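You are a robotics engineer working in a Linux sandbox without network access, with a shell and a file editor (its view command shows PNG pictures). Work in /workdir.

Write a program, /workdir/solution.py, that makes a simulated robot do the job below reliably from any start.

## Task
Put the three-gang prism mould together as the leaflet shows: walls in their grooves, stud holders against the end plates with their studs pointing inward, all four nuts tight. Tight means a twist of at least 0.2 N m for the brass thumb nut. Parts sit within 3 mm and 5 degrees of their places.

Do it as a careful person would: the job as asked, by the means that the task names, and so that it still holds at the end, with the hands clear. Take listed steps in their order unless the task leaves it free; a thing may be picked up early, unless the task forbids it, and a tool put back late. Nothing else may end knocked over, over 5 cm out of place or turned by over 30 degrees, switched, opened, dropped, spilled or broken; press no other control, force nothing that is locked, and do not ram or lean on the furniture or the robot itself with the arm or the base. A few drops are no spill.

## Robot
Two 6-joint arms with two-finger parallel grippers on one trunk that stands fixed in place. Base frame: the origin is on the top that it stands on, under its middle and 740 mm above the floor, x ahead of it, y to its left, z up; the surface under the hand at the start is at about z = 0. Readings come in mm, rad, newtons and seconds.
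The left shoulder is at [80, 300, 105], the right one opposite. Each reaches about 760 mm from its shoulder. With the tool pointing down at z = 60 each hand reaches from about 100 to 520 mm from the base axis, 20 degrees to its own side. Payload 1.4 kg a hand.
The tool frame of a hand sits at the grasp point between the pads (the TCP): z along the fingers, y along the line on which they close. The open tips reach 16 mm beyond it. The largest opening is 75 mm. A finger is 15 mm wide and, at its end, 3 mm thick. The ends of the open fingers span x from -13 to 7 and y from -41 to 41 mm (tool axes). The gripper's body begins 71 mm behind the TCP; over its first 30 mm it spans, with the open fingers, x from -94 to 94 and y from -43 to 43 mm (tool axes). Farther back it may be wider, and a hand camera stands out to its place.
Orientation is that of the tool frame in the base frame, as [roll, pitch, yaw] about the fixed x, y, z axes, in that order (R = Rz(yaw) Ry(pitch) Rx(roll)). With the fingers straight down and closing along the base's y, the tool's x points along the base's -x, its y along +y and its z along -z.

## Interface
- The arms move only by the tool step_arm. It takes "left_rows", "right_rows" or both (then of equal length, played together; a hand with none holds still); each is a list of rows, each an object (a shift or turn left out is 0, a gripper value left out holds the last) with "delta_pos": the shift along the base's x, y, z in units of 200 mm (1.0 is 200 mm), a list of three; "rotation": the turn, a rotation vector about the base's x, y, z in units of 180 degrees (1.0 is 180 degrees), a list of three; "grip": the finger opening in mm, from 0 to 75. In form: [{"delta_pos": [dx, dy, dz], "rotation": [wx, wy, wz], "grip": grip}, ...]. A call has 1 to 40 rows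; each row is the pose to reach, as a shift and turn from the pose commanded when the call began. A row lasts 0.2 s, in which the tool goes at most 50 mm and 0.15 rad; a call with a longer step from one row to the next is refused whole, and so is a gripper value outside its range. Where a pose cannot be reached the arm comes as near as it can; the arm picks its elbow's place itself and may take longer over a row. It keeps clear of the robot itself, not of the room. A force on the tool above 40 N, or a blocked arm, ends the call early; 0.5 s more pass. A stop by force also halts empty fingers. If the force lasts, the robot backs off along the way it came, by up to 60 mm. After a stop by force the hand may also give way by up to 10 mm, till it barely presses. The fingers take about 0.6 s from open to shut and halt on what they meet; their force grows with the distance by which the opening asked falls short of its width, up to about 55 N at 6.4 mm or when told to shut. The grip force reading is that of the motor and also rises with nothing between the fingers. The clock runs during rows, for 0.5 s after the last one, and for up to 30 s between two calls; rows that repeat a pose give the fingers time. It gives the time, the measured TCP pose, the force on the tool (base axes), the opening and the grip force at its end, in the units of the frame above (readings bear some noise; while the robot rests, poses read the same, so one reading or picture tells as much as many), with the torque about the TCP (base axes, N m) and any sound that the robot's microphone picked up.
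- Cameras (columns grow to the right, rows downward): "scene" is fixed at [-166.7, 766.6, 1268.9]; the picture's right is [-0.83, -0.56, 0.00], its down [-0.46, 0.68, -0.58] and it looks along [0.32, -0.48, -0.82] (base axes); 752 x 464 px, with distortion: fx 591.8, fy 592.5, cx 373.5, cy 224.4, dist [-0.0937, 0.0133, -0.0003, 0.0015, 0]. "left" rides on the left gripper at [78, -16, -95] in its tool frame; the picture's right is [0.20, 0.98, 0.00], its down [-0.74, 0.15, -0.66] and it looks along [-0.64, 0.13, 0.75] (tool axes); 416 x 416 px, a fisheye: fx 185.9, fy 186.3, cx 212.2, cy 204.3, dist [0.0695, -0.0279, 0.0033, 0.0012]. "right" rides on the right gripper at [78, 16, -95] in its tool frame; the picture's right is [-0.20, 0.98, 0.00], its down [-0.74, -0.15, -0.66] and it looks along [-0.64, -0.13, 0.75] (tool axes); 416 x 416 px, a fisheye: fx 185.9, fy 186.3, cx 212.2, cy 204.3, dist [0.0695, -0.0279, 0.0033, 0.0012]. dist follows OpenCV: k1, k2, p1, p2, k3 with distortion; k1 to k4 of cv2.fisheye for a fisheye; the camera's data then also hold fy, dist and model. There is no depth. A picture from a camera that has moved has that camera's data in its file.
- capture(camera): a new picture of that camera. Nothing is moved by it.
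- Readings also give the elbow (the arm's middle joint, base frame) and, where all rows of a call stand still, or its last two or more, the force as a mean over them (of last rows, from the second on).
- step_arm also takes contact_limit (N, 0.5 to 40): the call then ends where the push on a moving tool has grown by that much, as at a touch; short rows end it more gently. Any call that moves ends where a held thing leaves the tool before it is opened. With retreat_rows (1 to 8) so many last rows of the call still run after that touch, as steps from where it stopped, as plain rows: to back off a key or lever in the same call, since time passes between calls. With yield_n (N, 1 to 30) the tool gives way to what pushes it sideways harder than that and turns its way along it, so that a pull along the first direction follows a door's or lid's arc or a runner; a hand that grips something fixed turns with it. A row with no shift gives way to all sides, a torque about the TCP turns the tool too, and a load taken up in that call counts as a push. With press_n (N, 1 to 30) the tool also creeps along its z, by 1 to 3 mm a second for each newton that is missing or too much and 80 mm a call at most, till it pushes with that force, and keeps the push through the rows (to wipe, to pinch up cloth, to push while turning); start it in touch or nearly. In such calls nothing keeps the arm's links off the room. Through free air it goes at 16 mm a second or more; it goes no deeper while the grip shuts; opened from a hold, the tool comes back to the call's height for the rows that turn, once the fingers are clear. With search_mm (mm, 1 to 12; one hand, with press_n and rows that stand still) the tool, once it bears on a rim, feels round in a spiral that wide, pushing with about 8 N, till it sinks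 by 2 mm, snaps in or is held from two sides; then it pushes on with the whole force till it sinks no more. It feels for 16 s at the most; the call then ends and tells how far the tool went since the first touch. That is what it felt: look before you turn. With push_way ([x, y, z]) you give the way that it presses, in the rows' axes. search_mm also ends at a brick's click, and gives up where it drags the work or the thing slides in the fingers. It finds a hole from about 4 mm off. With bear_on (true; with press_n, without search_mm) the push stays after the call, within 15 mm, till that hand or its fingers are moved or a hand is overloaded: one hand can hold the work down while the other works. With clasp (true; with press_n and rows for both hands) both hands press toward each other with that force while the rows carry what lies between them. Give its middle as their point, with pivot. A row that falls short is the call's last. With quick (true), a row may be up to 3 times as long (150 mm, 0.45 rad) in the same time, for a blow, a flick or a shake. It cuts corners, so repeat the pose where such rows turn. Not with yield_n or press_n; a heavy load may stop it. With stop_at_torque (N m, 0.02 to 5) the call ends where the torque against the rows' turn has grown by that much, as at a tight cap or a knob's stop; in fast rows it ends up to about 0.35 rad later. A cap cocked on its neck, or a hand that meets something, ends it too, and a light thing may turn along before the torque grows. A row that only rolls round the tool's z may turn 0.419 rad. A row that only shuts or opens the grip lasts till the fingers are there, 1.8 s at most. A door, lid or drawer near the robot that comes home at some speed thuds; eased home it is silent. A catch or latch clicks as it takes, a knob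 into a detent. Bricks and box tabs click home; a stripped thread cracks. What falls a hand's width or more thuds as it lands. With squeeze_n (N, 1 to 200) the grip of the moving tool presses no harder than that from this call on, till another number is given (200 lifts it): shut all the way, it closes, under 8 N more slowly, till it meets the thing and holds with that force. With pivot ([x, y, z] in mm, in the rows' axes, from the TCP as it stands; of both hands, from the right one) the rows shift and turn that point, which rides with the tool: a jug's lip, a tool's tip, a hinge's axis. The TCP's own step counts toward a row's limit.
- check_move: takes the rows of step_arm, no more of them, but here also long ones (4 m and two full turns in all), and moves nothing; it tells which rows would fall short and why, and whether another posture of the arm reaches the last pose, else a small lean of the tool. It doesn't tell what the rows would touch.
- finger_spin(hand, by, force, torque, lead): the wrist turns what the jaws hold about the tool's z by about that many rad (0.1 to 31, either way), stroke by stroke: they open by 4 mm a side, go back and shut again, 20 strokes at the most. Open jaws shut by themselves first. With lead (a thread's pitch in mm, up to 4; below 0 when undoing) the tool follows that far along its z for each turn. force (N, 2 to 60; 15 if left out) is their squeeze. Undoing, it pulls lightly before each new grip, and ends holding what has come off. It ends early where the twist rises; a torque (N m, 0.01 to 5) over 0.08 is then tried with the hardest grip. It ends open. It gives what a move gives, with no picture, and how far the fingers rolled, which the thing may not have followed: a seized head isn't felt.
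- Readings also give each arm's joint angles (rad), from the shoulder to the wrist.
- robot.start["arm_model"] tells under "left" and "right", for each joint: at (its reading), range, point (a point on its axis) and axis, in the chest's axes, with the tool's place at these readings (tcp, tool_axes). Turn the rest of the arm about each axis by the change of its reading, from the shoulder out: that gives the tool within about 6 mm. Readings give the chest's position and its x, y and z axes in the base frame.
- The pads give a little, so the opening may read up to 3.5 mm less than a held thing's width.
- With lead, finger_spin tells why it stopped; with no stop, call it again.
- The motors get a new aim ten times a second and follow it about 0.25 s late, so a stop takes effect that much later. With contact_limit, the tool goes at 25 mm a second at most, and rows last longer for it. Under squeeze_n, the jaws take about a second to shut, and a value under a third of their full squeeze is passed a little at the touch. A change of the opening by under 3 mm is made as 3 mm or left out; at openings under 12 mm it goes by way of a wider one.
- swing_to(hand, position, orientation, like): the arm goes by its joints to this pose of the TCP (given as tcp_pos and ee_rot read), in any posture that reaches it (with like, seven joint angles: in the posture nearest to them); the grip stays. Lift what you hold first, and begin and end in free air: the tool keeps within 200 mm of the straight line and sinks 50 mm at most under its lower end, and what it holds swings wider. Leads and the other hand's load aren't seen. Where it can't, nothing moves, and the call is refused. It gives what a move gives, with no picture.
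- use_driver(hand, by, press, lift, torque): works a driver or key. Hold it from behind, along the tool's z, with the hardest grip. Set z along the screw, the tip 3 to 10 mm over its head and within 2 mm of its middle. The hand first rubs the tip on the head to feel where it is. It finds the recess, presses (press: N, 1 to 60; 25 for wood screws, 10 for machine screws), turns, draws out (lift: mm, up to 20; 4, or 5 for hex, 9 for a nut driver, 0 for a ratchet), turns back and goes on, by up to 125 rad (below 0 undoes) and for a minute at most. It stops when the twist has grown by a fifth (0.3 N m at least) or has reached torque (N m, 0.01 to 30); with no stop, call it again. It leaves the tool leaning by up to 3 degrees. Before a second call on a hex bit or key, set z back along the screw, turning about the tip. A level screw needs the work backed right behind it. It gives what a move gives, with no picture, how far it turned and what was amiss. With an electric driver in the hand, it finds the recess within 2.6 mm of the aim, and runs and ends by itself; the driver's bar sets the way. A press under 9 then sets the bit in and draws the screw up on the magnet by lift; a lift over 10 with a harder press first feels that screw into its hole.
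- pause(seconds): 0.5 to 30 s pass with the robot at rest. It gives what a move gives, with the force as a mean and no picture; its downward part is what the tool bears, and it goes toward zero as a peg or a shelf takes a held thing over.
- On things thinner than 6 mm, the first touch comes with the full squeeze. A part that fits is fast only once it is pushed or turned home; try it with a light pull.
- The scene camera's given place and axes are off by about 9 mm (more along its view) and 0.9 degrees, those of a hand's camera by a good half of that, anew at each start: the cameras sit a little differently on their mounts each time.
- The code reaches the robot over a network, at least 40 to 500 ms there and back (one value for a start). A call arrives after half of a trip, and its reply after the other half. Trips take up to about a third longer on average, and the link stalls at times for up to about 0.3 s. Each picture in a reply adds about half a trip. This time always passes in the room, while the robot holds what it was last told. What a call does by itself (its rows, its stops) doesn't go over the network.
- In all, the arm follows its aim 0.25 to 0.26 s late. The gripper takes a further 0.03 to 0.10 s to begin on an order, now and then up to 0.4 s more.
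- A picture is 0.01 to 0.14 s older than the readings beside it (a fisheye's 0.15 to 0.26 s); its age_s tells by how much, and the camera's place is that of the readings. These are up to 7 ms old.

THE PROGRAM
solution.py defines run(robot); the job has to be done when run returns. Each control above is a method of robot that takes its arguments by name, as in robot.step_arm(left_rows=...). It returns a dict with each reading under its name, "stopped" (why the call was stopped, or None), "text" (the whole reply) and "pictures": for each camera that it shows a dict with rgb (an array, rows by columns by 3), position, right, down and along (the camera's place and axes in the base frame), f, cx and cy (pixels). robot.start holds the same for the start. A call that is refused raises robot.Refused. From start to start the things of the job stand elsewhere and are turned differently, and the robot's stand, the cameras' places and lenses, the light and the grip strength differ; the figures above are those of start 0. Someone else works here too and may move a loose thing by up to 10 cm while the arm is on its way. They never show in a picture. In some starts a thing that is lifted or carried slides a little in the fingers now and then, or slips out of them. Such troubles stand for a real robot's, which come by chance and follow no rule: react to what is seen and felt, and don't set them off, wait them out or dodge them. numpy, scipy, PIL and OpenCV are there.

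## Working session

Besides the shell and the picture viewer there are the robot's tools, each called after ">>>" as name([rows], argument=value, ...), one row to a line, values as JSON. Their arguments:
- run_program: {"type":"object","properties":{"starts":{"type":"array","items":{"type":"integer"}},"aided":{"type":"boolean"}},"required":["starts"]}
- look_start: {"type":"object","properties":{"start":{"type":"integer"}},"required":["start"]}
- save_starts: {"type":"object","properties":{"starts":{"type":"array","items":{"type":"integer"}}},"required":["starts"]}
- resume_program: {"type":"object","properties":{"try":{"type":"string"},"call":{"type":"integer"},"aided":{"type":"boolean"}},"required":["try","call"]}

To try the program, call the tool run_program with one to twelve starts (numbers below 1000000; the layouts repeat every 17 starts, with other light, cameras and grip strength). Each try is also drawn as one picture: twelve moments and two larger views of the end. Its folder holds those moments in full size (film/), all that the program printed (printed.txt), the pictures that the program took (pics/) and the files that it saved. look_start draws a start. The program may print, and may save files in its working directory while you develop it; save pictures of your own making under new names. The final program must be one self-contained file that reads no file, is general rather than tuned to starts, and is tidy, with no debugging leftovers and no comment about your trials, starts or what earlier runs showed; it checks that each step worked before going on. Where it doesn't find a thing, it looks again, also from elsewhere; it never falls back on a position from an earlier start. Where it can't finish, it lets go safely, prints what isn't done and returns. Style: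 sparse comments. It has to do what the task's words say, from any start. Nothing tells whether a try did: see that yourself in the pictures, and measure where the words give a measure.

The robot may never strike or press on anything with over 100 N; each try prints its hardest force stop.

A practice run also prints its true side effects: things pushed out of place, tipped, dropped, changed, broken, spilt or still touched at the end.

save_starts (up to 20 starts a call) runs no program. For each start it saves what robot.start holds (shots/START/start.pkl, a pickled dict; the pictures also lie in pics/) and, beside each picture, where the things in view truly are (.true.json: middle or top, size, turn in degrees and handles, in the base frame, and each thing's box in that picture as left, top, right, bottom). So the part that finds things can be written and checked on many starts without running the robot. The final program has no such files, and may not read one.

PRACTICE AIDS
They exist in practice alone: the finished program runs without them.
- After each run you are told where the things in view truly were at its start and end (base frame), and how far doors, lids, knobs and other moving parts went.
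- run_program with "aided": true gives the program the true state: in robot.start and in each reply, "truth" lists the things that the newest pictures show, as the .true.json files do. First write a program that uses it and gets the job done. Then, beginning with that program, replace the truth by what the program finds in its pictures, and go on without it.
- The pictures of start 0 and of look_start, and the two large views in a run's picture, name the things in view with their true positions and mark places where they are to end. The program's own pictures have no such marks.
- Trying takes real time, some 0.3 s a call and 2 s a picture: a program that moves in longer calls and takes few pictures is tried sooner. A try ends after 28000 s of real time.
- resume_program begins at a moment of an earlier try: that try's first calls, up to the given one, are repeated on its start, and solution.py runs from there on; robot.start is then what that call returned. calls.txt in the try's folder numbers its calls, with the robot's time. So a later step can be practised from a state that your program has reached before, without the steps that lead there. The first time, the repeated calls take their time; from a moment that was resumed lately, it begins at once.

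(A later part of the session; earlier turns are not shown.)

View /workdir/runs/003_start0/film.png

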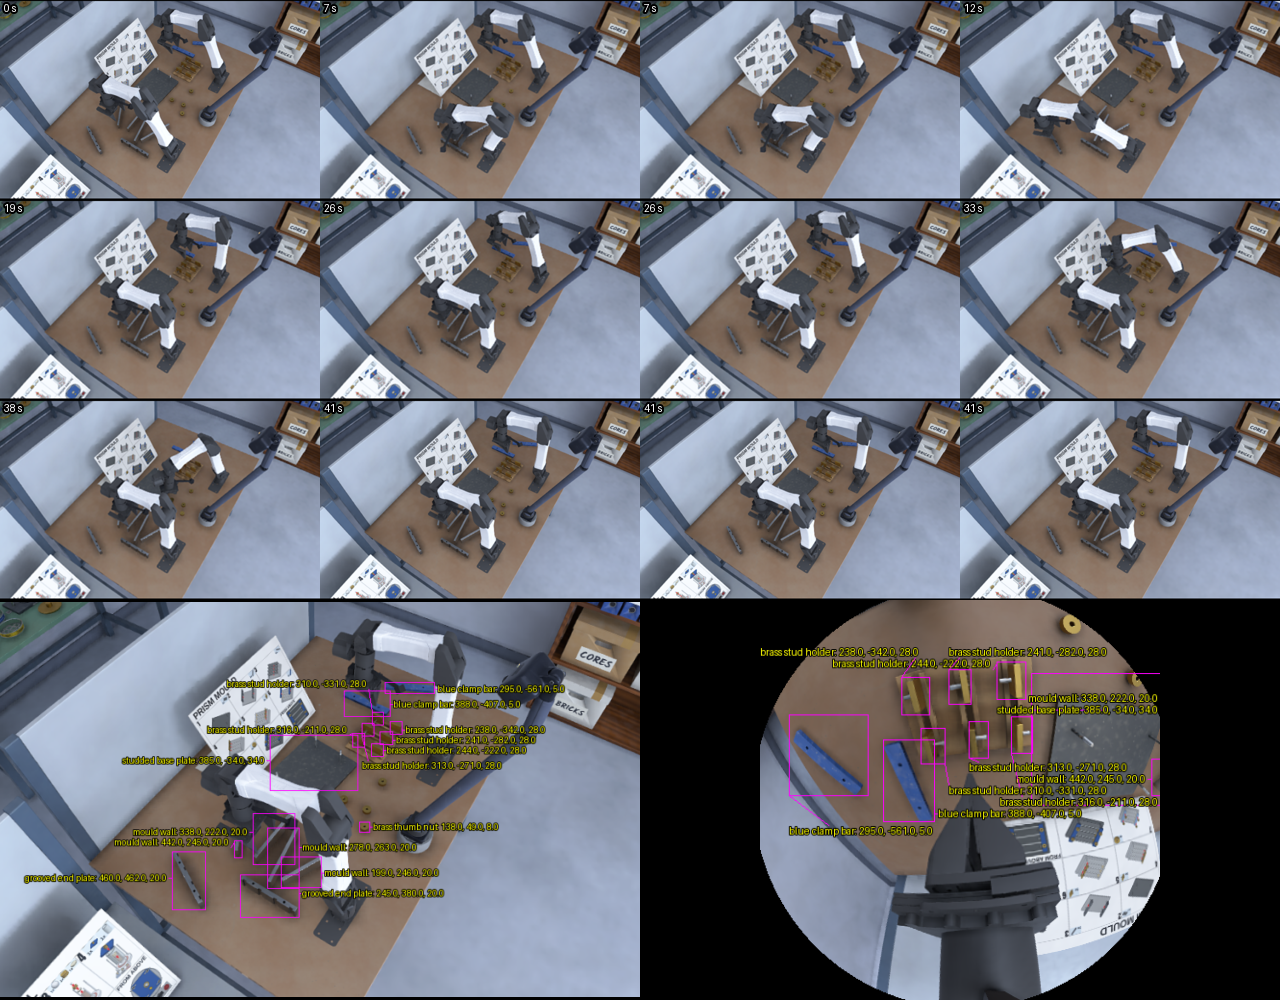

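```bash
cd /workdir; mkdir -p dev; cat > dev/sheet.py <<'EOF'
import sys
from PIL import Image, ImageDraw
def sheet(paths, out, cols=3, scale=1.5, rot=True, crop=None):
    ims=[]
    for p in paths:
        im=Image.open(p).convert('RGB')
        if rot and im.size[0]==im.size[1]: im=im.rotate(180)
        if crop: im=im.crop(crop)
        im=im.resize((int(im.size[0]*scale),int(im.size[1]*scale)),Image.BICUBIC)
        ImageDraw.Draw(im).text((2,2),p.split('/')[-1],fill=(255,255,0))
        ims.append(im)
    w=max(i.size[0] for i in ims); h=max(i.size[1] for i in ims)
    W=Image.new('RGB',(w*min(cols,len(ims)),h*((len(ims)+cols-1)//cols)))
    for i,im in enumerate(ims): W.paste(im,((i%cols)*w,(i//cols)*h))
    W.save(out)
if __name__=='__main__':
    out=sys.argv[1]; cols=int(sys.argv[2]); sc=float(sys.argv[3])
    sheet(sys.argv[4:],out,cols,sc)
EOF
P=runs/003_start0/pics; python3 dev/sheet.py tmp/a.png 2 2 $P/004_left.png $P/007_left.png $P/009_left.png $P/012_left.png;  python3 dev/sheet.py tmp/b.png 2 2 $P/021_right.png $P/023_right.png $P/026_right.png $P/030_right.png; python3 dev/sheet.py tmp/c.png 2 2 $P/033_right.png $P/035_right.png $P/037_right.png $P/039_right.png
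```

```text
(no output)
```

View /workdir/tmp/a.png

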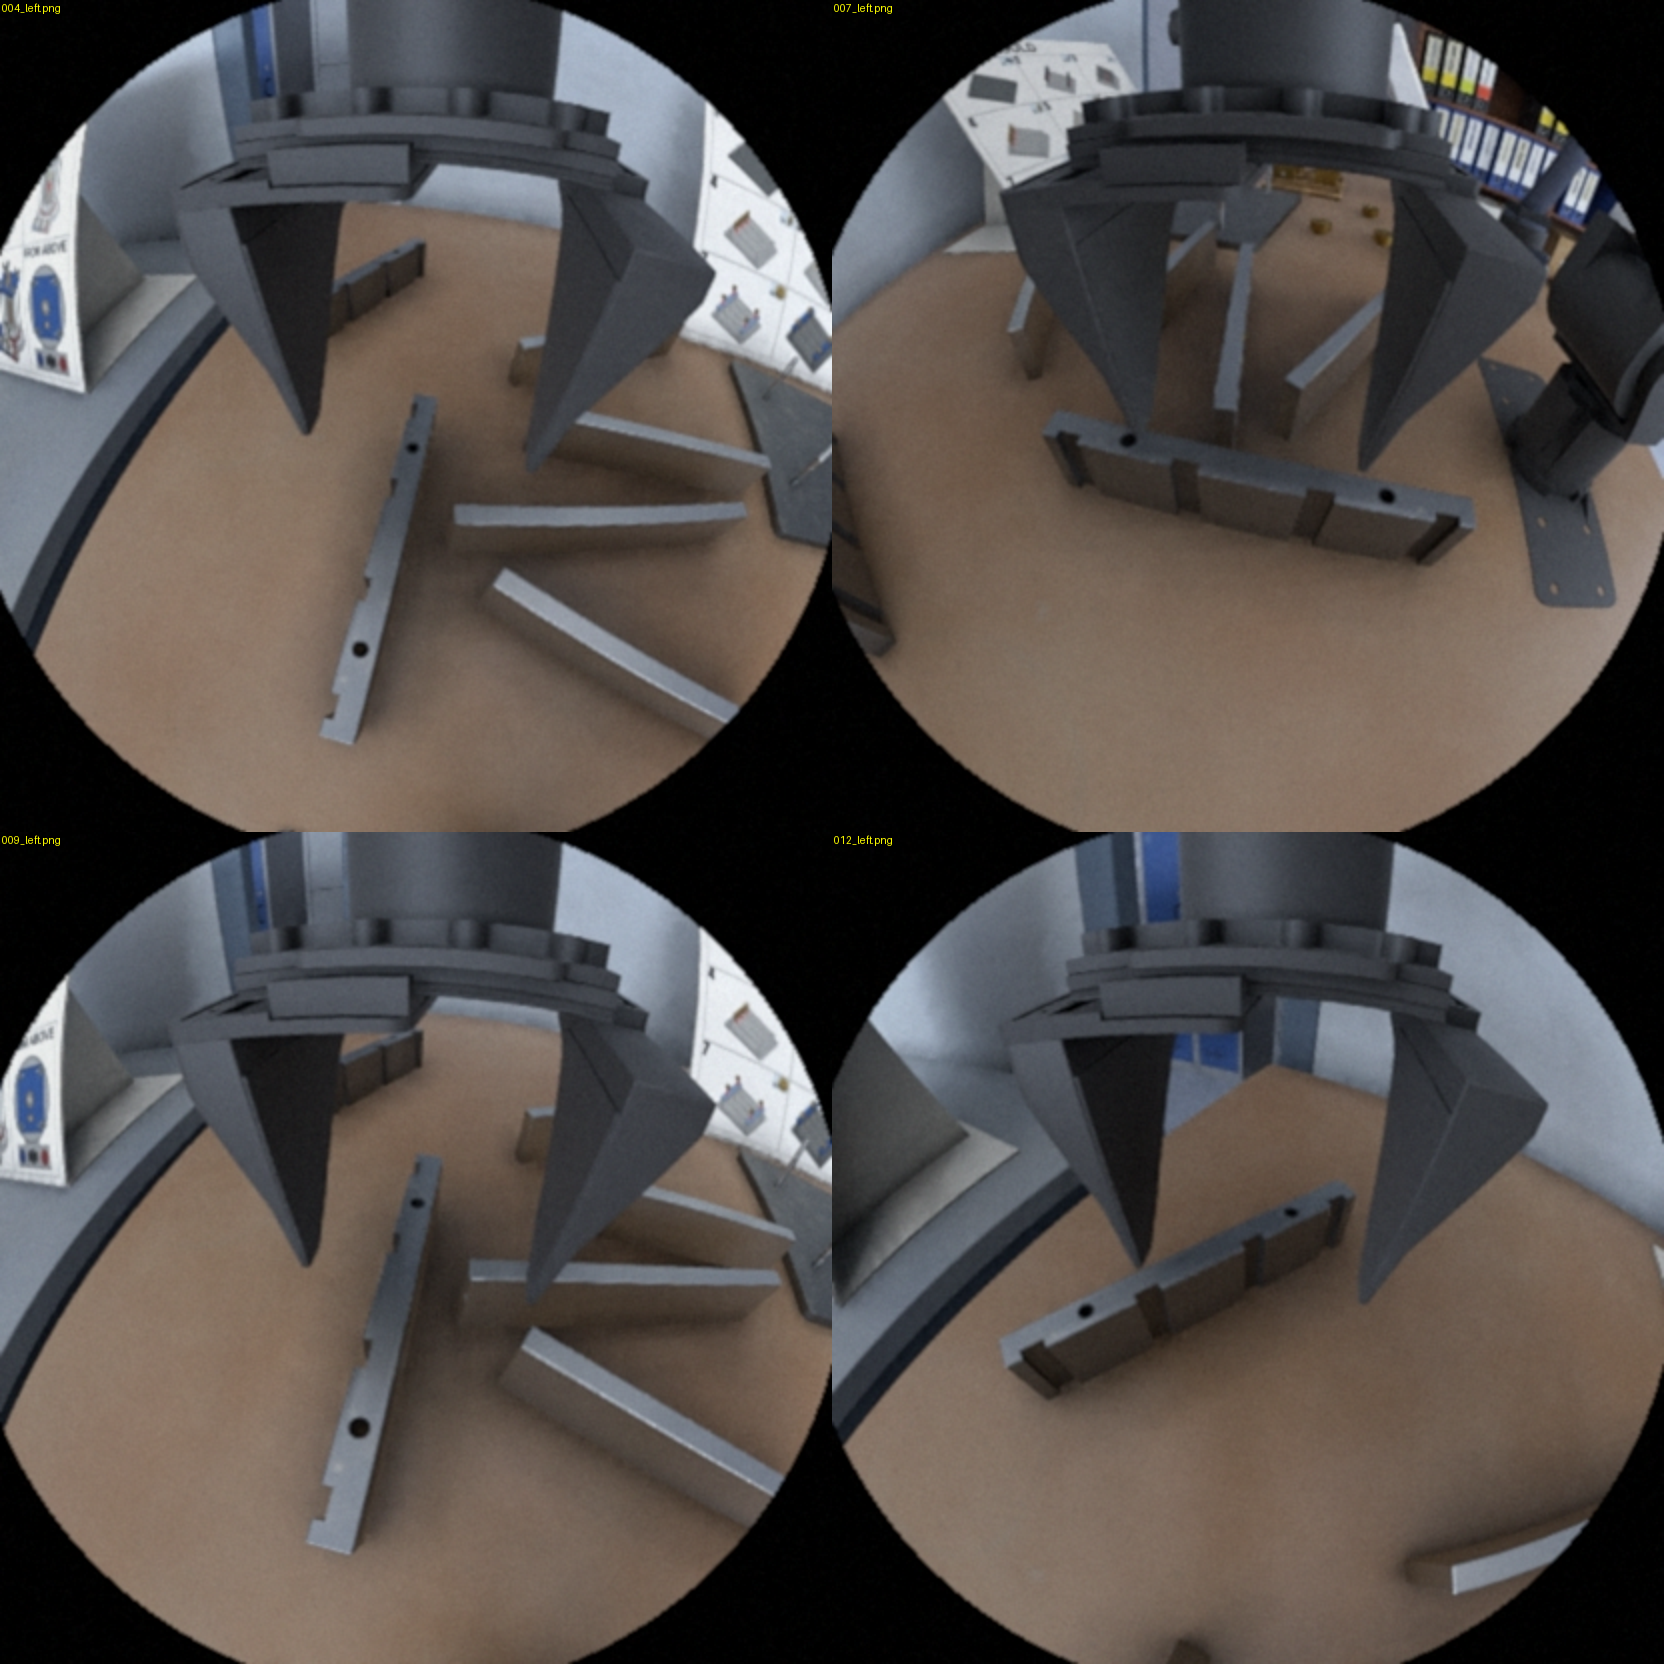

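View /workdir/tmp/b.png

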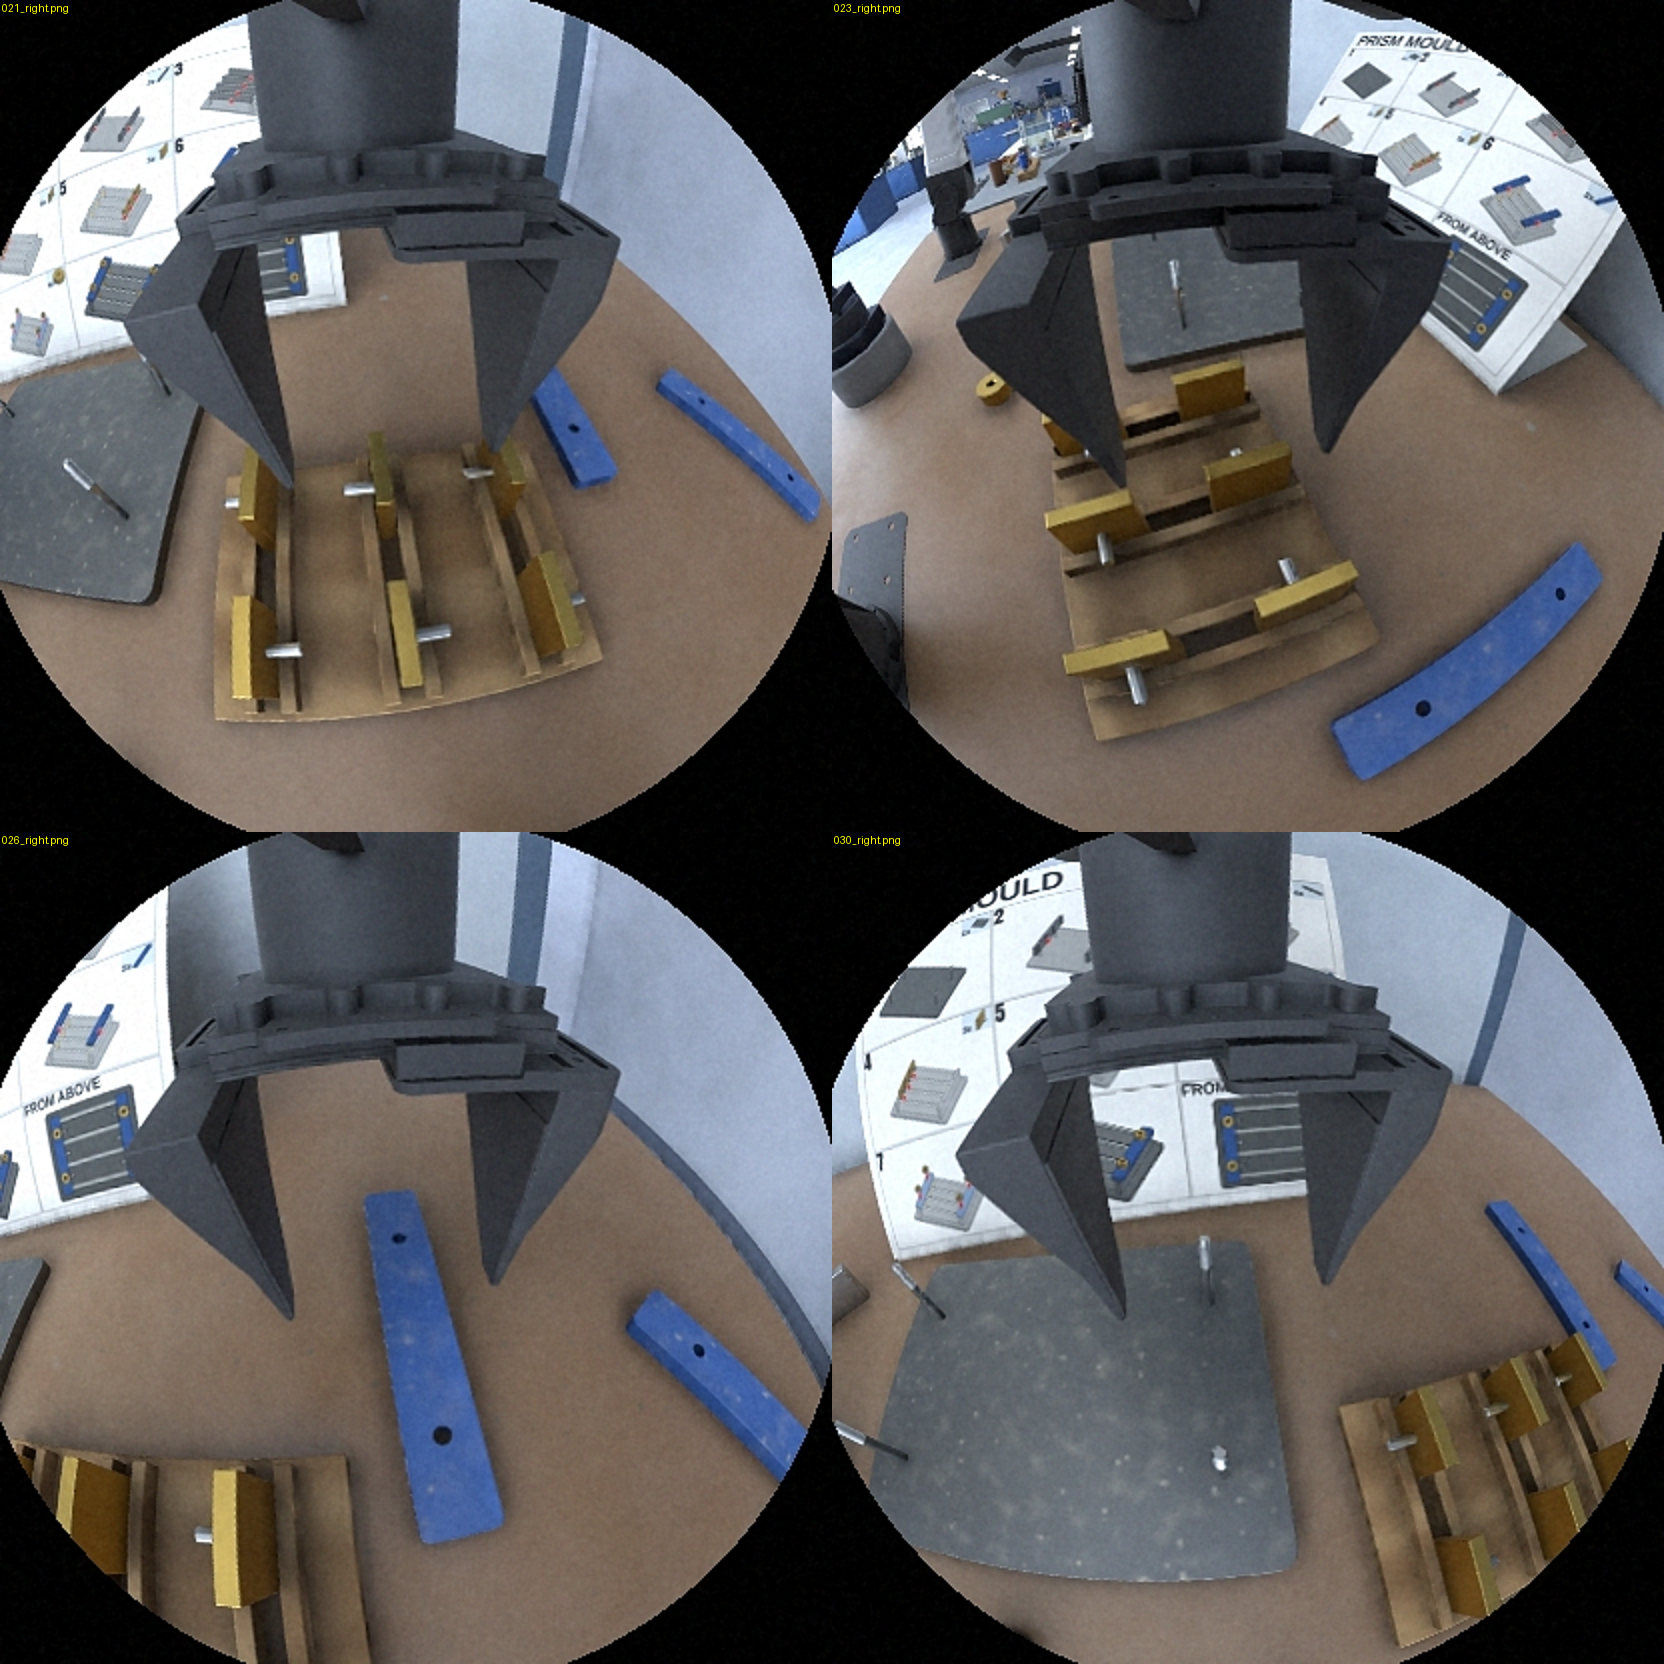

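View /workdir/tmp/c.png

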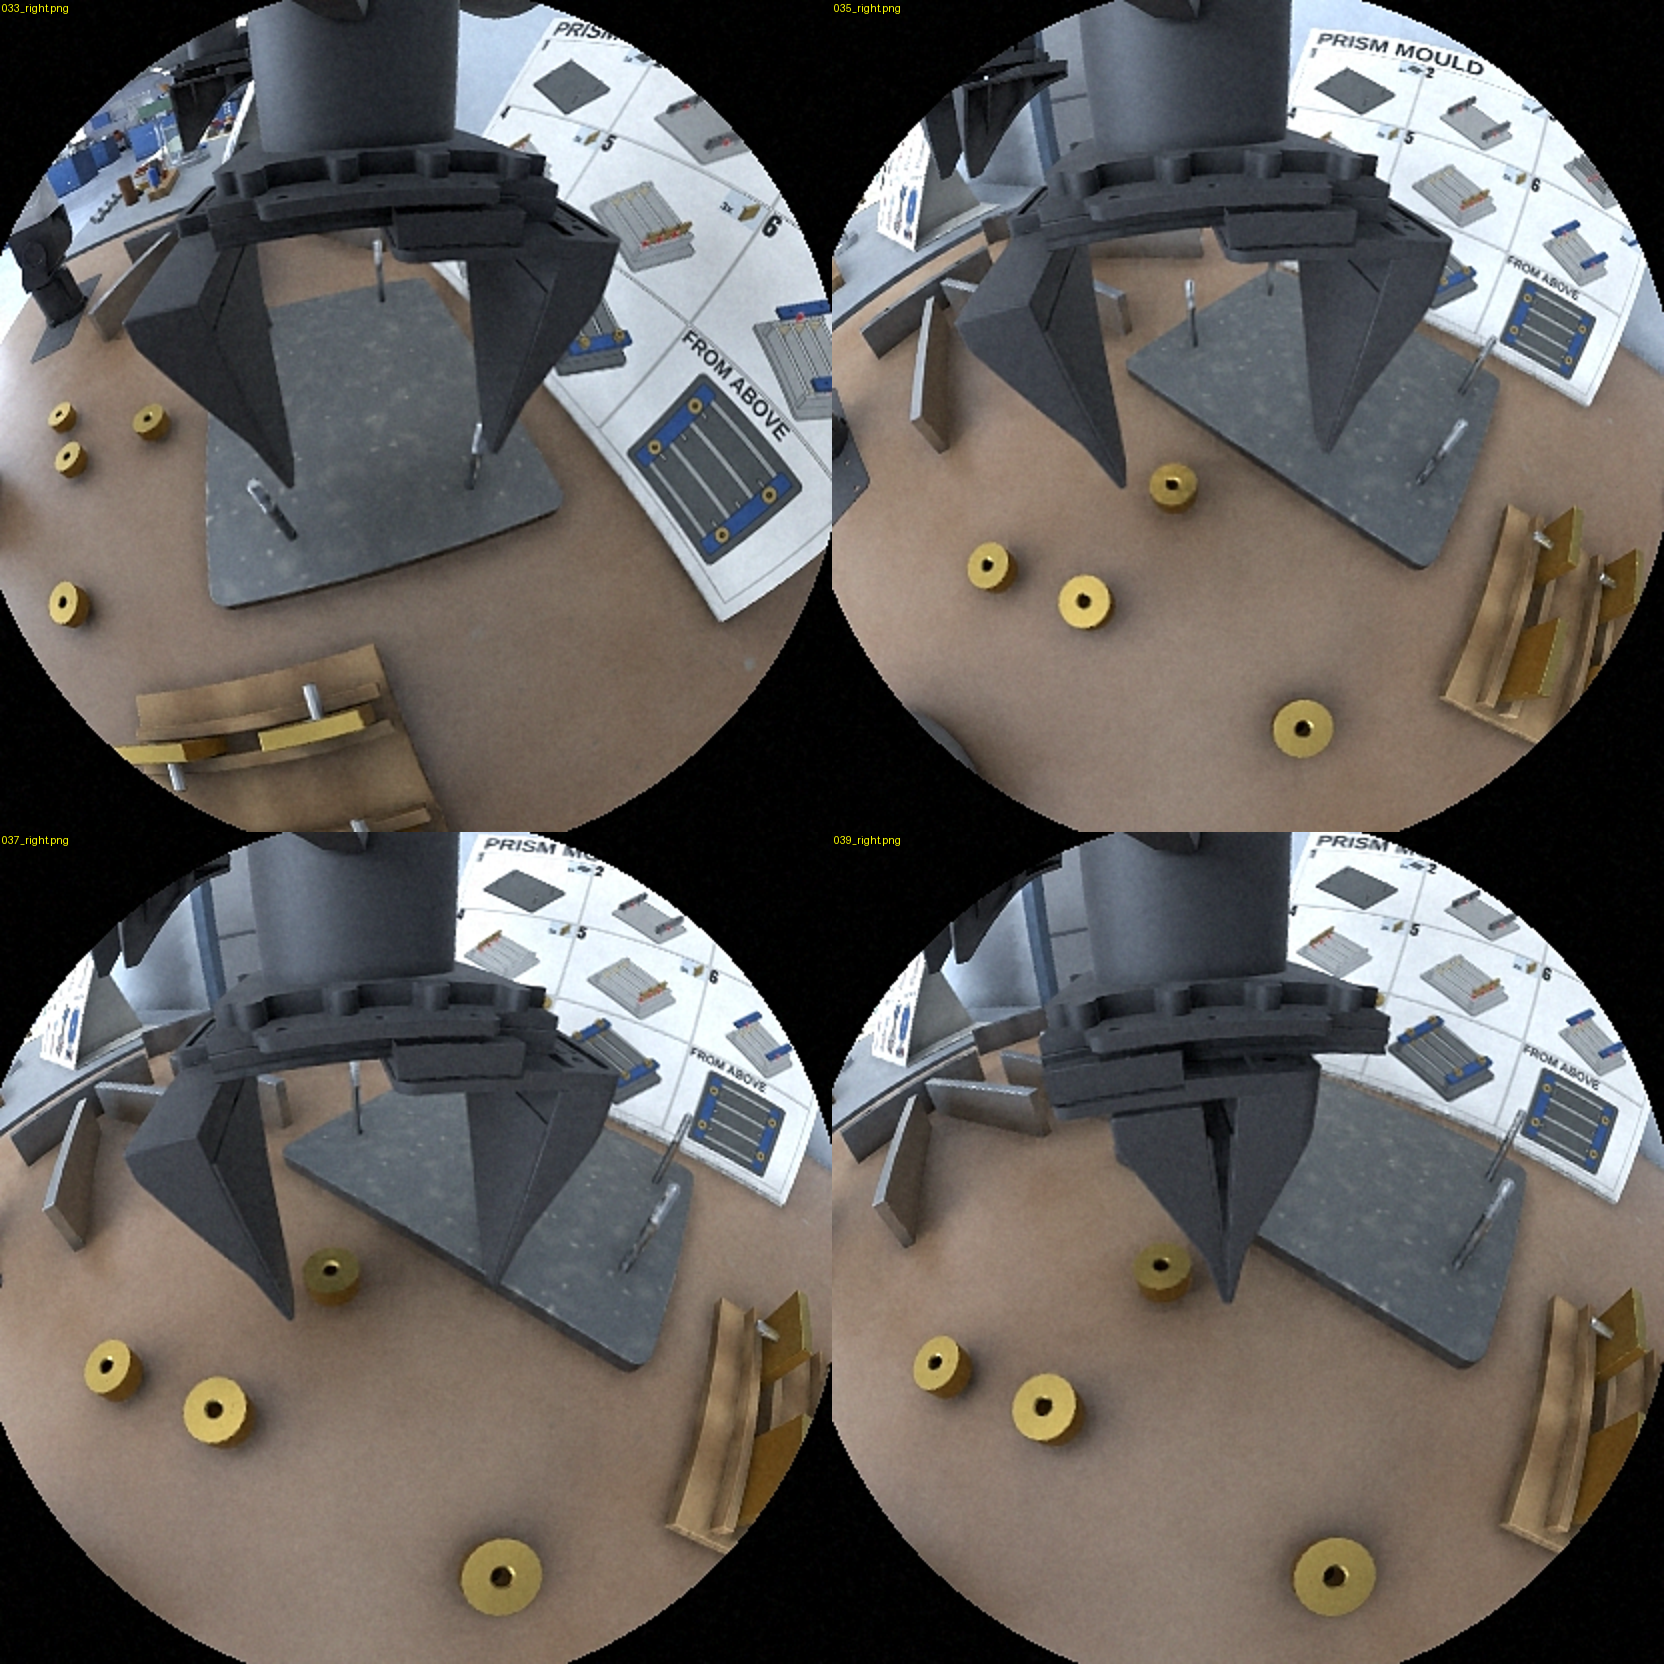

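```bash
cd /workdir; cat > dev/geo0.py <<'EOF'
import numpy as np, cv2, pickle
from scipy.spatial.transform import Rotation as Rot
def camT(p):
    R=np.stack([p['right'],p['down'],p['along']],1).astype(float)
    u,s,vt=np.linalg.svd(R); T=np.eye(4); T[:3,:3]=u@vt; T[:3,3]=p['position']; return T
def proj(p,Pc):
    x,y,z=Pc[...,0],Pc[...,1],Pc[...,2]; k=p['dist']
    if p['model']=='fisheye':
        r=np.hypot(x,y)+1e-12; th=np.arctan2(r,z); t2=th*th
        d=th*(1+t2*(k[0]+t2*(k[1]+t2*(k[2]+t2*k[3]))))/r
        return np.stack([p['f']*x*d+p['cx'],p['fy']*y*d+p['cy']],-1)
    a,b=x/z,y/z; r2=a*a+b*b; d=1+r2*(k[0]+r2*(k[1]+r2*k[4]))
    return np.stack([p['f']*(a*d+2*k[2]*a*b+k[3]*(r2+2*a*a))+p['cx'],p['fy']*(b*d+k[2]*(r2+2*b*b)+2*k[3]*a*b)+p['cy']],-1)
def inv(T):
    I=np.eye(4); I[:3,:3]=T[:3,:3].T; I[:3,3]=-T[:3,:3].T@T[:3,3]; return I
def tf(T,P): return P@T[:3,:3].T+T[:3,3]
def pose(x,y,z,yaw):
    T=np.eye(4); T[:3,:3]=Rot.from_euler('z',yaw,degrees=True).as_matrix(); T[:3,3]=x,y,z; return T
def box_edges(lo,hi):
    c=np.array([[ (lo,hi)[i][0],(lo,hi)[j][1],(lo,hi)[k][2]] for i in (0,1) for j in (0,1) for k in (0,1)],float)
    return [(c[a],c[b]) for a in range(8) for b in range(a) if bin(a^b).count('1')==1]
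def draw(img,p,Tco,edges,col,S):
    for a,b in edges:
        P=tf(Tco,np.linspace(a,b,20)); ok=P[:,2]>-0.3*np.linalg.norm(P,axis=1)
        uv=(proj(p,P[ok])+0.5)*S-0.5
        if len(uv)>1: cv2.polylines(img,[np.round(uv*16).astype(np.int32)],False,col,1,cv2.LINE_AA,4)
EOF
cat > tmp/ov.py <<'EOF'
import sys; sys.path.insert(0,'dev')
from geo0 import *
L=pickle.load(open('runs/003_start0/log.pkl','rb'))
caps=[l for l in L if l[0]=='cap']
truth=caps[-1][4]['truth']
out=[]
for i in [2,4,8,11,13,15]:
    l=caps[i]; p=l[4]['pictures'][l[1]]; S=1.5
    img=cv2.resize(p['rgb'],None,fx=S,fy=S,interpolation=cv2.INTER_CUBIC)
    for t in truth:
        s=np.array(t['size']); T=pose(*t['centre'],t['yaw'])
        E=box_edges(-s/2,s/2)
        if 'base' in t['name']:
            E=box_edges([-125,-100,-34],[125,100,-24])+[(np.array([a*95,b*50,-24]),np.array([a*95,b*50,34])) for a in(-1,1) for b in(-1,1)]
        draw(img,p,inv(camT(p))@T,E,(0,255,0),S)
    out.append(img[::-1,::-1,::-1])
cv2.imwrite('tmp/a.png',np.vstack([np.hstack(out[:3]),np.hstack(out[3:])]))
print([ (l[1],len(l[4]['truth'])) for l in caps])
print(caps[14][4]['truth'])
EOF
python3 tmp/ov.py
```

```text
[('left', 16), ('left', 16), ('left', 16), ('left', 16), ('left', 16), ('left', 16), ('left', 16), ('right', 16), ('right', 16), ('right', 16), ('right', 16), ('right', 16), ('right', 16), ('right', 16), ('right', 16), ('right', 16), ('right', 16), ('right', 16), ('scene', 16)]
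[{'name': 'studded base plate', 'centre': [385.0, -34.0, 34.0], 'size': [250.0, 200.0, 68.0], 'yaw': -96.0, 'tilt': 0, 'foot_top_z': [0.0, 68.0]}, {'name': 'grooved end plate', 'centre': [460.0, 462.0, 20.0], 'size': [14.0, 176.0, 40.0], 'yaw': 65.0, 'tilt': 0, 'foot_top_z': [0.0, 40.0]}, {'name': 'grooved end plate', 'centre': [245.0, 380.0, 20.0], 'size': [14.0, 176.0, 40.0], 'yaw': -90.0, 'tilt': 0, 'foot_top_z': [0.0, 40.0]}, {'name': 'mould wall', 'centre': [199.0, 246.0, 20.0], 'size': [183.0, 10.0, 40.0], 'yaw': -115.0, 'tilt': 0, 'foot_top_z': [0.0, 40.0]}, {'name': 'mould wall', 'centre': [278.0, 263.0, 20.0], 'size': [183.0, 10.0, 40.0], 'yaw': -80.0, 'tilt': 0, 'foot_top_z': [0.0, 40.0]}, {'name': 'mould wall', 'centre': [338.0, 222.0, 20.0], 'size': [183.0, 10.0, 40.0], 'yaw': -91.0, 'tilt': 0, 'foot_top_z': [0.0, 40.0]}, {'name': 'mould wall', 'centre': [442.0, 245.0, 20.0], 'size': [183.0, 10.0, 40.0], 'yaw': 120.0, 'tilt': 0, 'foot_top_z': [0.0, 40.0]}, {'name': 'brass stud holder', 'centre': [244.0, -222.0, 28.0], 'size': [23.0, 39.0, 39.0], 'yaw': -93.0, 'tilt': 0, 'foot_top_z': [8.0, 47.0]}, {'name': 'brass stud holder', 'centre': [241.0, -282.0, 28.0], 'size': [23.0, 39.0, 39.0], 'yaw': -93.0, 'tilt': 0, 'foot_top_z': [8.0, 47.0]}, {'name': 'brass stud holder', 'centre': [238.0, -342.0, 28.0], 'size': [23.0, 39.0, 39.0], 'yaw': -93.0, 'tilt': 0, 'foot_top_z': [8.0, 47.0]}, {'name': 'brass stud holder', 'centre': [316.0, -211.0, 28.0], 'size': [23.0, 39.0, 39.0], 'yaw': 87.0, 'tilt': 0, 'foot_top_z': [8.0, 47.0]}, {'name': 'brass stud holder', 'centre': [313.0, -271.0, 28.0], 'size': [23.0, 39.0, 39.0], 'yaw': 87.0, 'tilt': 0, 'foot_top_z': [8.0, 47.0]}, {'name': 'brass stud holder', 'centre': [310.0, -331.0, 28.0], 'size': [23.0, 39.0, 39.0], 'yaw': 87.0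, 'tilt': 0, 'foot_top_z': [8.0, 47.0]}, {'name': 'blue clamp bar', 'centre': [388.0, -407.0, 5.0], 'size': [30.0, 176.0, 10.0], 'yaw': -91.0, 'tilt': 0, 'foot_top_z': [0.0, 10.0]}, {'name': 'blue clamp bar', 'centre': [295.0, -561.0, 5.0], 'size': [30.0, 176.0, 10.0], 'yaw': 117.0, 'tilt': 0, 'foot_top_z': [0.0, 10.0]}, {'name': 'brass thumb nut', 'centre': [138.0, 49.0, 8.0], 'size': [26.0, 26.0, 16.0], 'yaw': 83.0, 'tilt': 0, 'foot_top_z': [0.0, 16.0]}]
```

View /workdir/tmp/a.png

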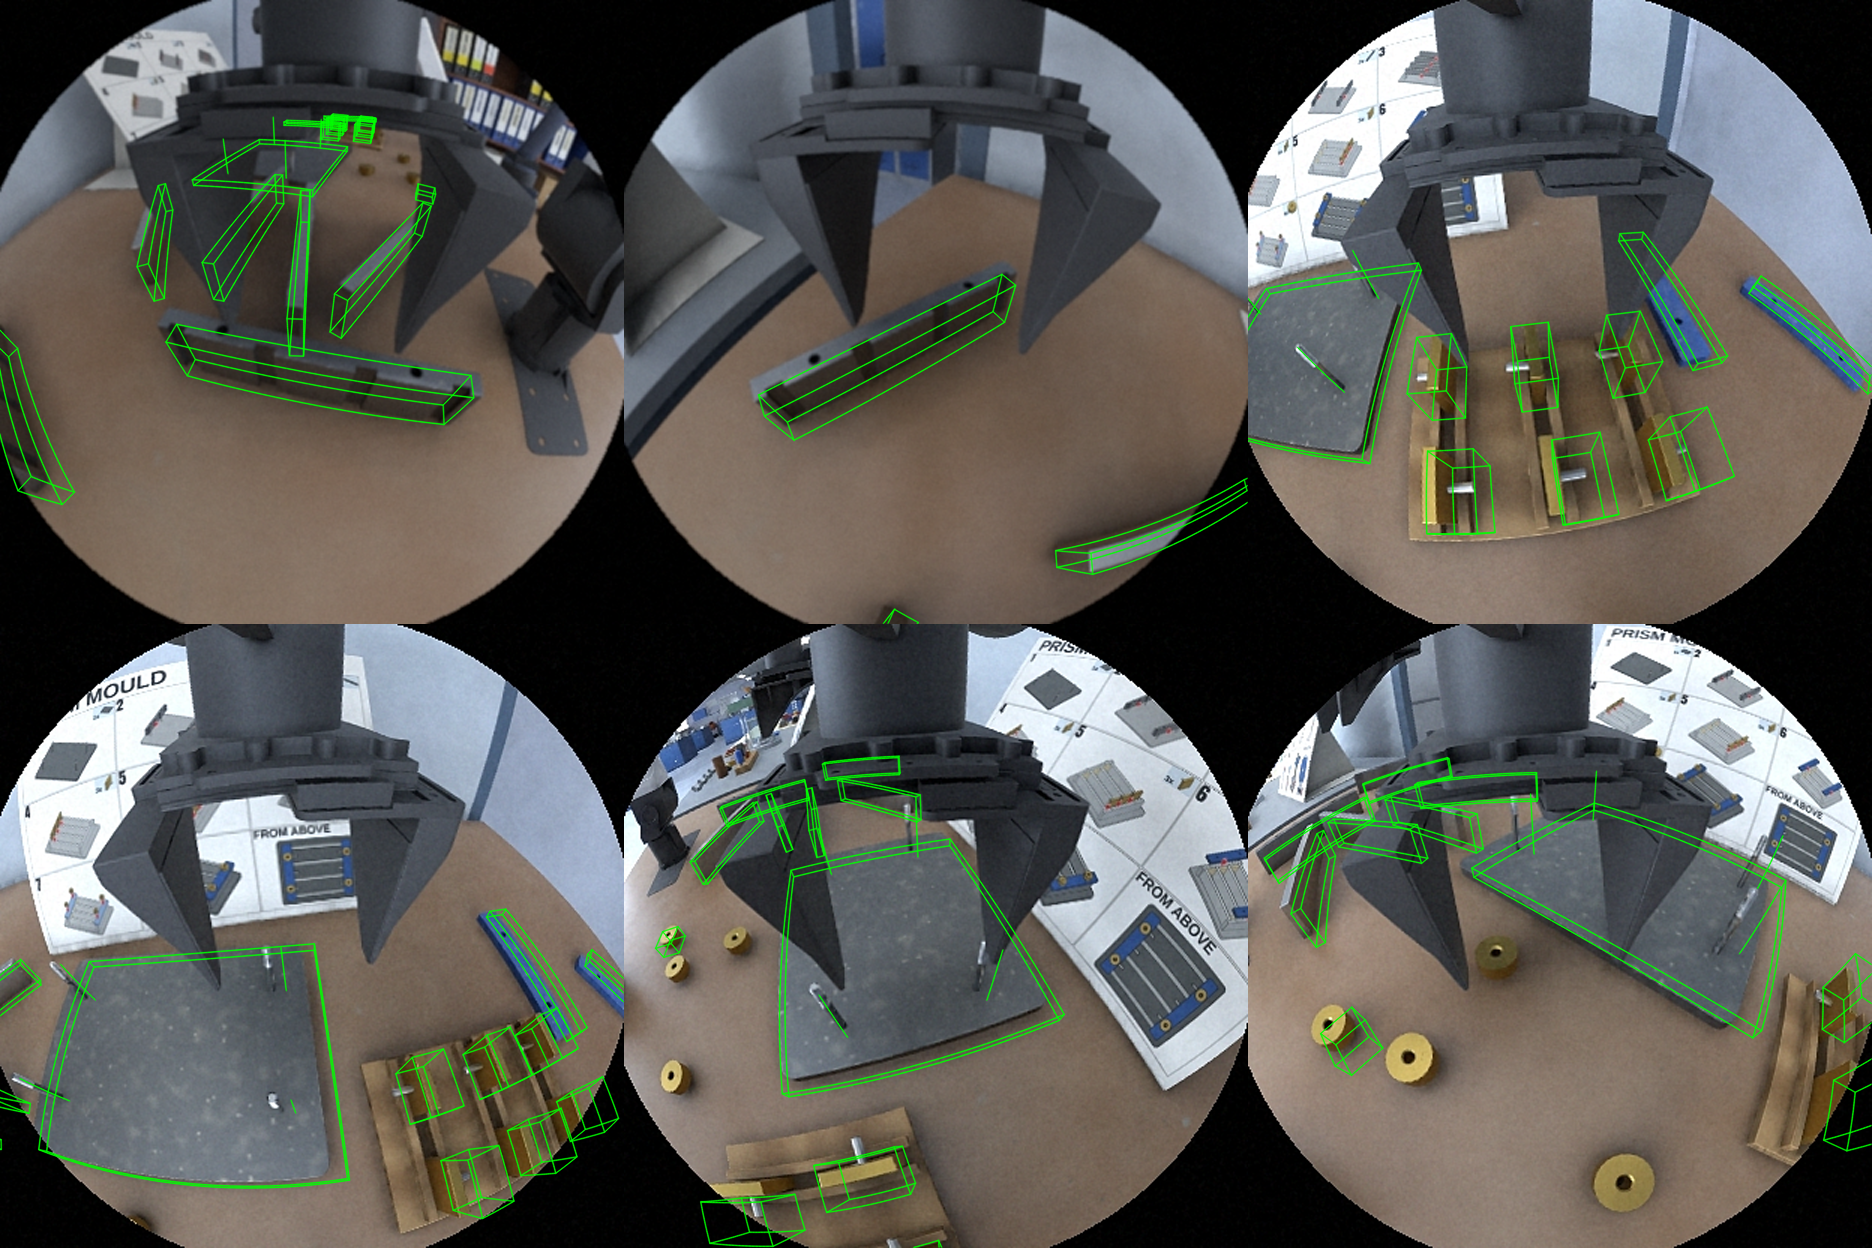

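```bash
cd /workdir; cat > tmp/k.py <<'EOF'
import sys; sys.path.insert(0,'dev')
from geo0 import *
np.set_printoptions(precision=3,suppress=True,linewidth=200)
def fk(m,q,chest):
    T=np.eye(4)
    for a,p,q0,qq in zip(m['axis'],m['point'],m['at'],q):
        a=np.array(a); 
        if not a.any(): continue
        R=Rot.from_rotvec(a/np.linalg.norm(a)*(qq-q0)).as_matrix(); S=np.eye(4); S[:3,:3]=R; S[:3,3]=np.array(p)-R@p; T=T@S
    E=np.eye(4); E[:3,:3]=np.array(m['tool_axes']).T; E[:3,3]=m['tcp']
    T=T@E; T[:3,3]+=chest; return T
st=pickle.load(open('shots/0/start.pkl','rb'))
L=pickle.load(open('runs/003_start0/log.pkl','rb'))
for l in L:
    if l[0]=='go':
        o=l[4]; n=l[1]; T=fk(st['arm_model'][n],o[n+'_joint angles'],np.array([0,0,105.]))
        print(n,o[n+'_joint angles'],T[:3,3]-o[n+'_tcp_pos'],np.degrees(Rot.from_matrix(T[:3,:3]@Rot.from_euler('xyz',o[n+'_ee_rot']).as_matrix().T).as_rotvec()))
for s in range(17):
    d=pickle.load(open(f'shots/{s}/start.pkl','rb'))
    for n in ['left','right']:
        T=np.eye(4); T[:3,:3]=Rot.from_euler('xyz',d[n+'_ee_rot']).as_matrix(); T[:3,3]=d[n+'_tcp_pos']
        p=d['pictures'][n]; C=inv(T)@camT(p)
        if n=='left' or s<3: print(s,n,C[:3,3].round(1),C[:3,2],C[:3,0],p['f'],p['fy'],p['cx'],p['cy'],p['dist'],p['rgb'].shape, fk(d['arm_model'][n],[0,0,0,np.pi/2,np.pi/2,np.pi/2,0],np.zeros(3))[:3,3])
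EOF
python3 tmp/k.py
```

```text
left [0.005, 0.182, 0.0, 1.491, 1.466, 1.566, 0.005] [ 0.318  0.324 -0.177] [ 0.047 -0.039  0.037]
left [-0.309, -0.045, 0.0, 1.93, 1.267, 1.571, -0.311] [0.055 0.241 0.11 ] [ 0.039  0.05  -0.146]
left [-0.187, -0.278, 0.0, 2.279, 1.147, 1.569, -1.752] [-0.073  0.051 -0.032] [-0.049 -0.041  0.038]
left [-0.319, -0.075, 0.0, 2.122, 1.103, 1.573, -0.337] [0.226 0.401 0.033] [ 0.055 -0.025 -0.021]
left [-0.34, 0.775, 0.0, 0.956, 1.401, 1.573, -0.003] [-0.34   0.098 -0.141] [0.031 0.029 0.027]
left [-0.288, 0.756, 0.0, 1.03, 1.375, 1.571, -0.625] [ 0.089  0.227 -0.366] [-0.012  0.052 -0.025]
left [-0.009, 0.065, 0.0, 1.625, 1.447, 1.567, -0.009] [ 0.218 -0.02  -0.021] [-0.007 -0.099  0.095]
right [0.031, 0.059, 0.0, 1.745, 1.349, 1.569, 0.026] [ 0.156 -0.151  0.174] [-0.01  -0.029  0.02 ]
right [0.07, 0.059, 0.0, 1.927, 1.148, 1.567, 0.065] [-0.137  0.23   0.057] [ 0.035 -0.017 -0.037]
right [0.244, -0.038, 0.0, 2.044, 1.138, 1.569, -1.14] [-0.033  0.053 -0.043] [ 0.042  0.069 -0.037]
right [-0.258, 0.457, 0.0, 1.557, 1.119, 1.573, -0.269] [-0.1   -0.079 -0.018] [-0.052  0.078 -0.037]
right [0.41, 0.478, 0.0, 1.243, 1.41, 1.564, 0.407] [ 0.078 -0.442  0.142] [-0.013 -0.116 -0.037]
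right [0.433, 0.494, 0.0, 1.302, 1.33, 1.562, 0.429] [-0.624  0.285 -0.354] [0.047 0.085 0.02 ]
right [0.569, 0.483, 0.0, 1.358, 1.316, 1.567, -0.813] [-0.056 -0.257  0.267] [ 0.05  -0.059 -0.035]
right [0.976, 0.363, 0.0, 1.506, 1.281, 1.566, 0.187] [-0.036  0.442  0.442] [ 0.053 -0.095  0.077]
right [0.976, 0.368, 0.0, 1.681, 1.075, 1.566, 0.188] [ 0.173 -0.377  0.129] [-0.012 -0.042  0.076]
right [0.977, 0.374, 0.0, 1.682, 1.073, 1.566, 0.188] [ 0.218 -0.029  0.238] [ 0.075 -0.042  0.077]
right [0.075, 0.047, 0.0, 1.639, 1.447, 1.576, 0.075] [ 0.052 -0.095 -0.178] [-0.002  0.004 -0.037]
0 left [ 76.9 -16.4 -95.1] [-0.643  0.134  0.754] [ 0.203  0.979 -0.001] 185.9 186.3 212.2 204.3 [ 0.07  -0.028  0.003  0.001] (416, 416, 3) [280.973 300.013  83.705]
0 right [ 77.2  15.6 -94. ] [-0.643 -0.134  0.754] [-0.203  0.979  0.001] 185.9 186.3 212.2 204.3 [ 0.07  -0.028  0.003  0.001] (416, 416, 3) [ 280.947 -300.063   83.757]
1 left [ 78.6 -16.4 -95.2] [-0.643  0.134  0.754] [ 0.204  0.979 -0.   ] 185.9 186.3 212.2 204.3 [ 0.07  -0.028  0.003  0.001] (416, 416, 3) [281.008 300.035  83.774]
1 right [ 78.9  16.7 -94.5] [-0.642 -0.133  0.755] [-0.203  0.979 -0.   ] 185.9 186.3 212.2 204.3 [ 0.07  -0.028  0.003  0.001] (416, 416, 3) [ 281.062 -299.962   83.751]
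2 left [ 77.1 -16.1 -95.2] [-0.642  0.135  0.755] [ 0.203  0.979 -0.002] 185.9 186.3 212.2 204.3 [ 0.07  -0.028  0.003  0.001] (416, 416, 3) [280.997 300.     83.728]
2 right [ 77.1  15.9 -94. ] [-0.643 -0.132  0.755] [-0.202  0.979 -0.001] 185.9 186.3 212.2 204.3 [ 0.07  -0.028  0.003  0.001] (416, 416, 3) [ 280.99  -300.004   83.727]
3 left [ 77.8 -16.8 -95.3] [-0.643  0.133  0.754] [0.203 0.979 0.001] 185.9 186.3 212.2 204.3 [ 0.07  -0.028  0.003  0.001] (416, 416, 3) [280.967 300.061  83.711]
4 left [ 77.8 -15.3 -95.1] [-0.643  0.132  0.755] [0.203 0.979 0.001] 185.9 186.3 212.2 204.3 [ 0.07  -0.028  0.003  0.001] (416, 416, 3) [280.946 300.007  83.735]
5 left [ 78.1 -16.6 -95.4] [-0.642  0.133  0.755] [ 0.201  0.979 -0.001] 185.9 186.3 212.2 204.3 [ 0.07  -0.028  0.003  0.001] (416, 416, 3) [280.986 300.024  83.706]
6 left [ 78.  -16.7 -95.4] [-0.643  0.132  0.754] [0.203 0.979 0.002] 185.9 186.3 212.2 204.3 [ 0.07  -0.028  0.003  0.001] (416, 416, 3) [280.982 299.976  83.703]
7 left [ 77.1 -16.5 -95.3] [-0.644  0.133  0.754] [0.203 0.979 0.001] 185.9 186.3 212.2 204.3 [ 0.07  -0.028  0.003  0.001] (416, 416, 3) [281.04  300.059  83.702]
8 left [ 77.5 -17.  -95.5] [-0.642  0.134  0.755] [0.205 0.979 0.001] 185.9 186.3 212.2 204.3 [ 0.07  -0.028  0.003  0.001] (416, 416, 3) [280.954 300.017  83.801]
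9 left [ 77.2 -15.7 -95.2] [-0.643  0.131  0.755] [0.203 0.979 0.004] 185.9 186.3 212.2 204.3 [ 0.07  -0.028  0.003  0.001] (416, 416, 3) [280.953 300.     83.719]
10 left [ 77.3 -16.4 -95.3] [-0.644  0.132  0.754] [0.203 0.979 0.002] 185.9 186.3 212.2 204.3 [ 0.07  -0.028  0.003  0.001] (416, 416, 3) [280.996 299.935  83.742]
11 left [ 78.  -16.6 -95.4] [-0.643  0.135  0.754] [ 0.203  0.979 -0.002] 185.9 186.3 212.2 204.3 [ 0.07  -0.028  0.003  0.001] (416, 416, 3) [281.002 299.976  83.694]
12 left [ 77.1 -15.8 -95. ] [-0.644  0.131  0.754] [0.201 0.98  0.001] 185.9 186.3 212.2 204.3 [ 0.07  -0.028  0.003  0.001] (416, 416, 3) [281.006 299.971  83.785]
13 left [ 77.7 -16.  -95.3] [-0.643  0.132  0.754] [0.202 0.979 0.001] 185.9 186.3 212.2 204.3 [ 0.07  -0.028  0.003  0.001] (416, 416, 3) [280.95  299.968  83.723]
14 left [ 78.2 -16.8 -95. ] [-0.644  0.133  0.754] [0.203 0.979 0.001] 185.9 186.3 212.2 204.3 [ 0.07  -0.028  0.003  0.001] (416, 416, 3) [280.944 299.933  83.776]
15 left [ 78.5 -15.9 -95.3] [-0.644  0.134  0.754] [0.205 0.979 0.001] 185.9 186.3 212.2 204.3 [ 0.07  -0.028  0.003  0.001] (416, 416, 3) [280.947 300.011  83.685]
16 left [ 77.4 -16.4 -95.5] [-0.645  0.133  0.753] [0.202 0.979 0.001] 185.9 186.3 212.2 204.3 [ 0.07  -0.028  0.003  0.001] (416, 416, 3) [281.023 300.01   83.741]
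```

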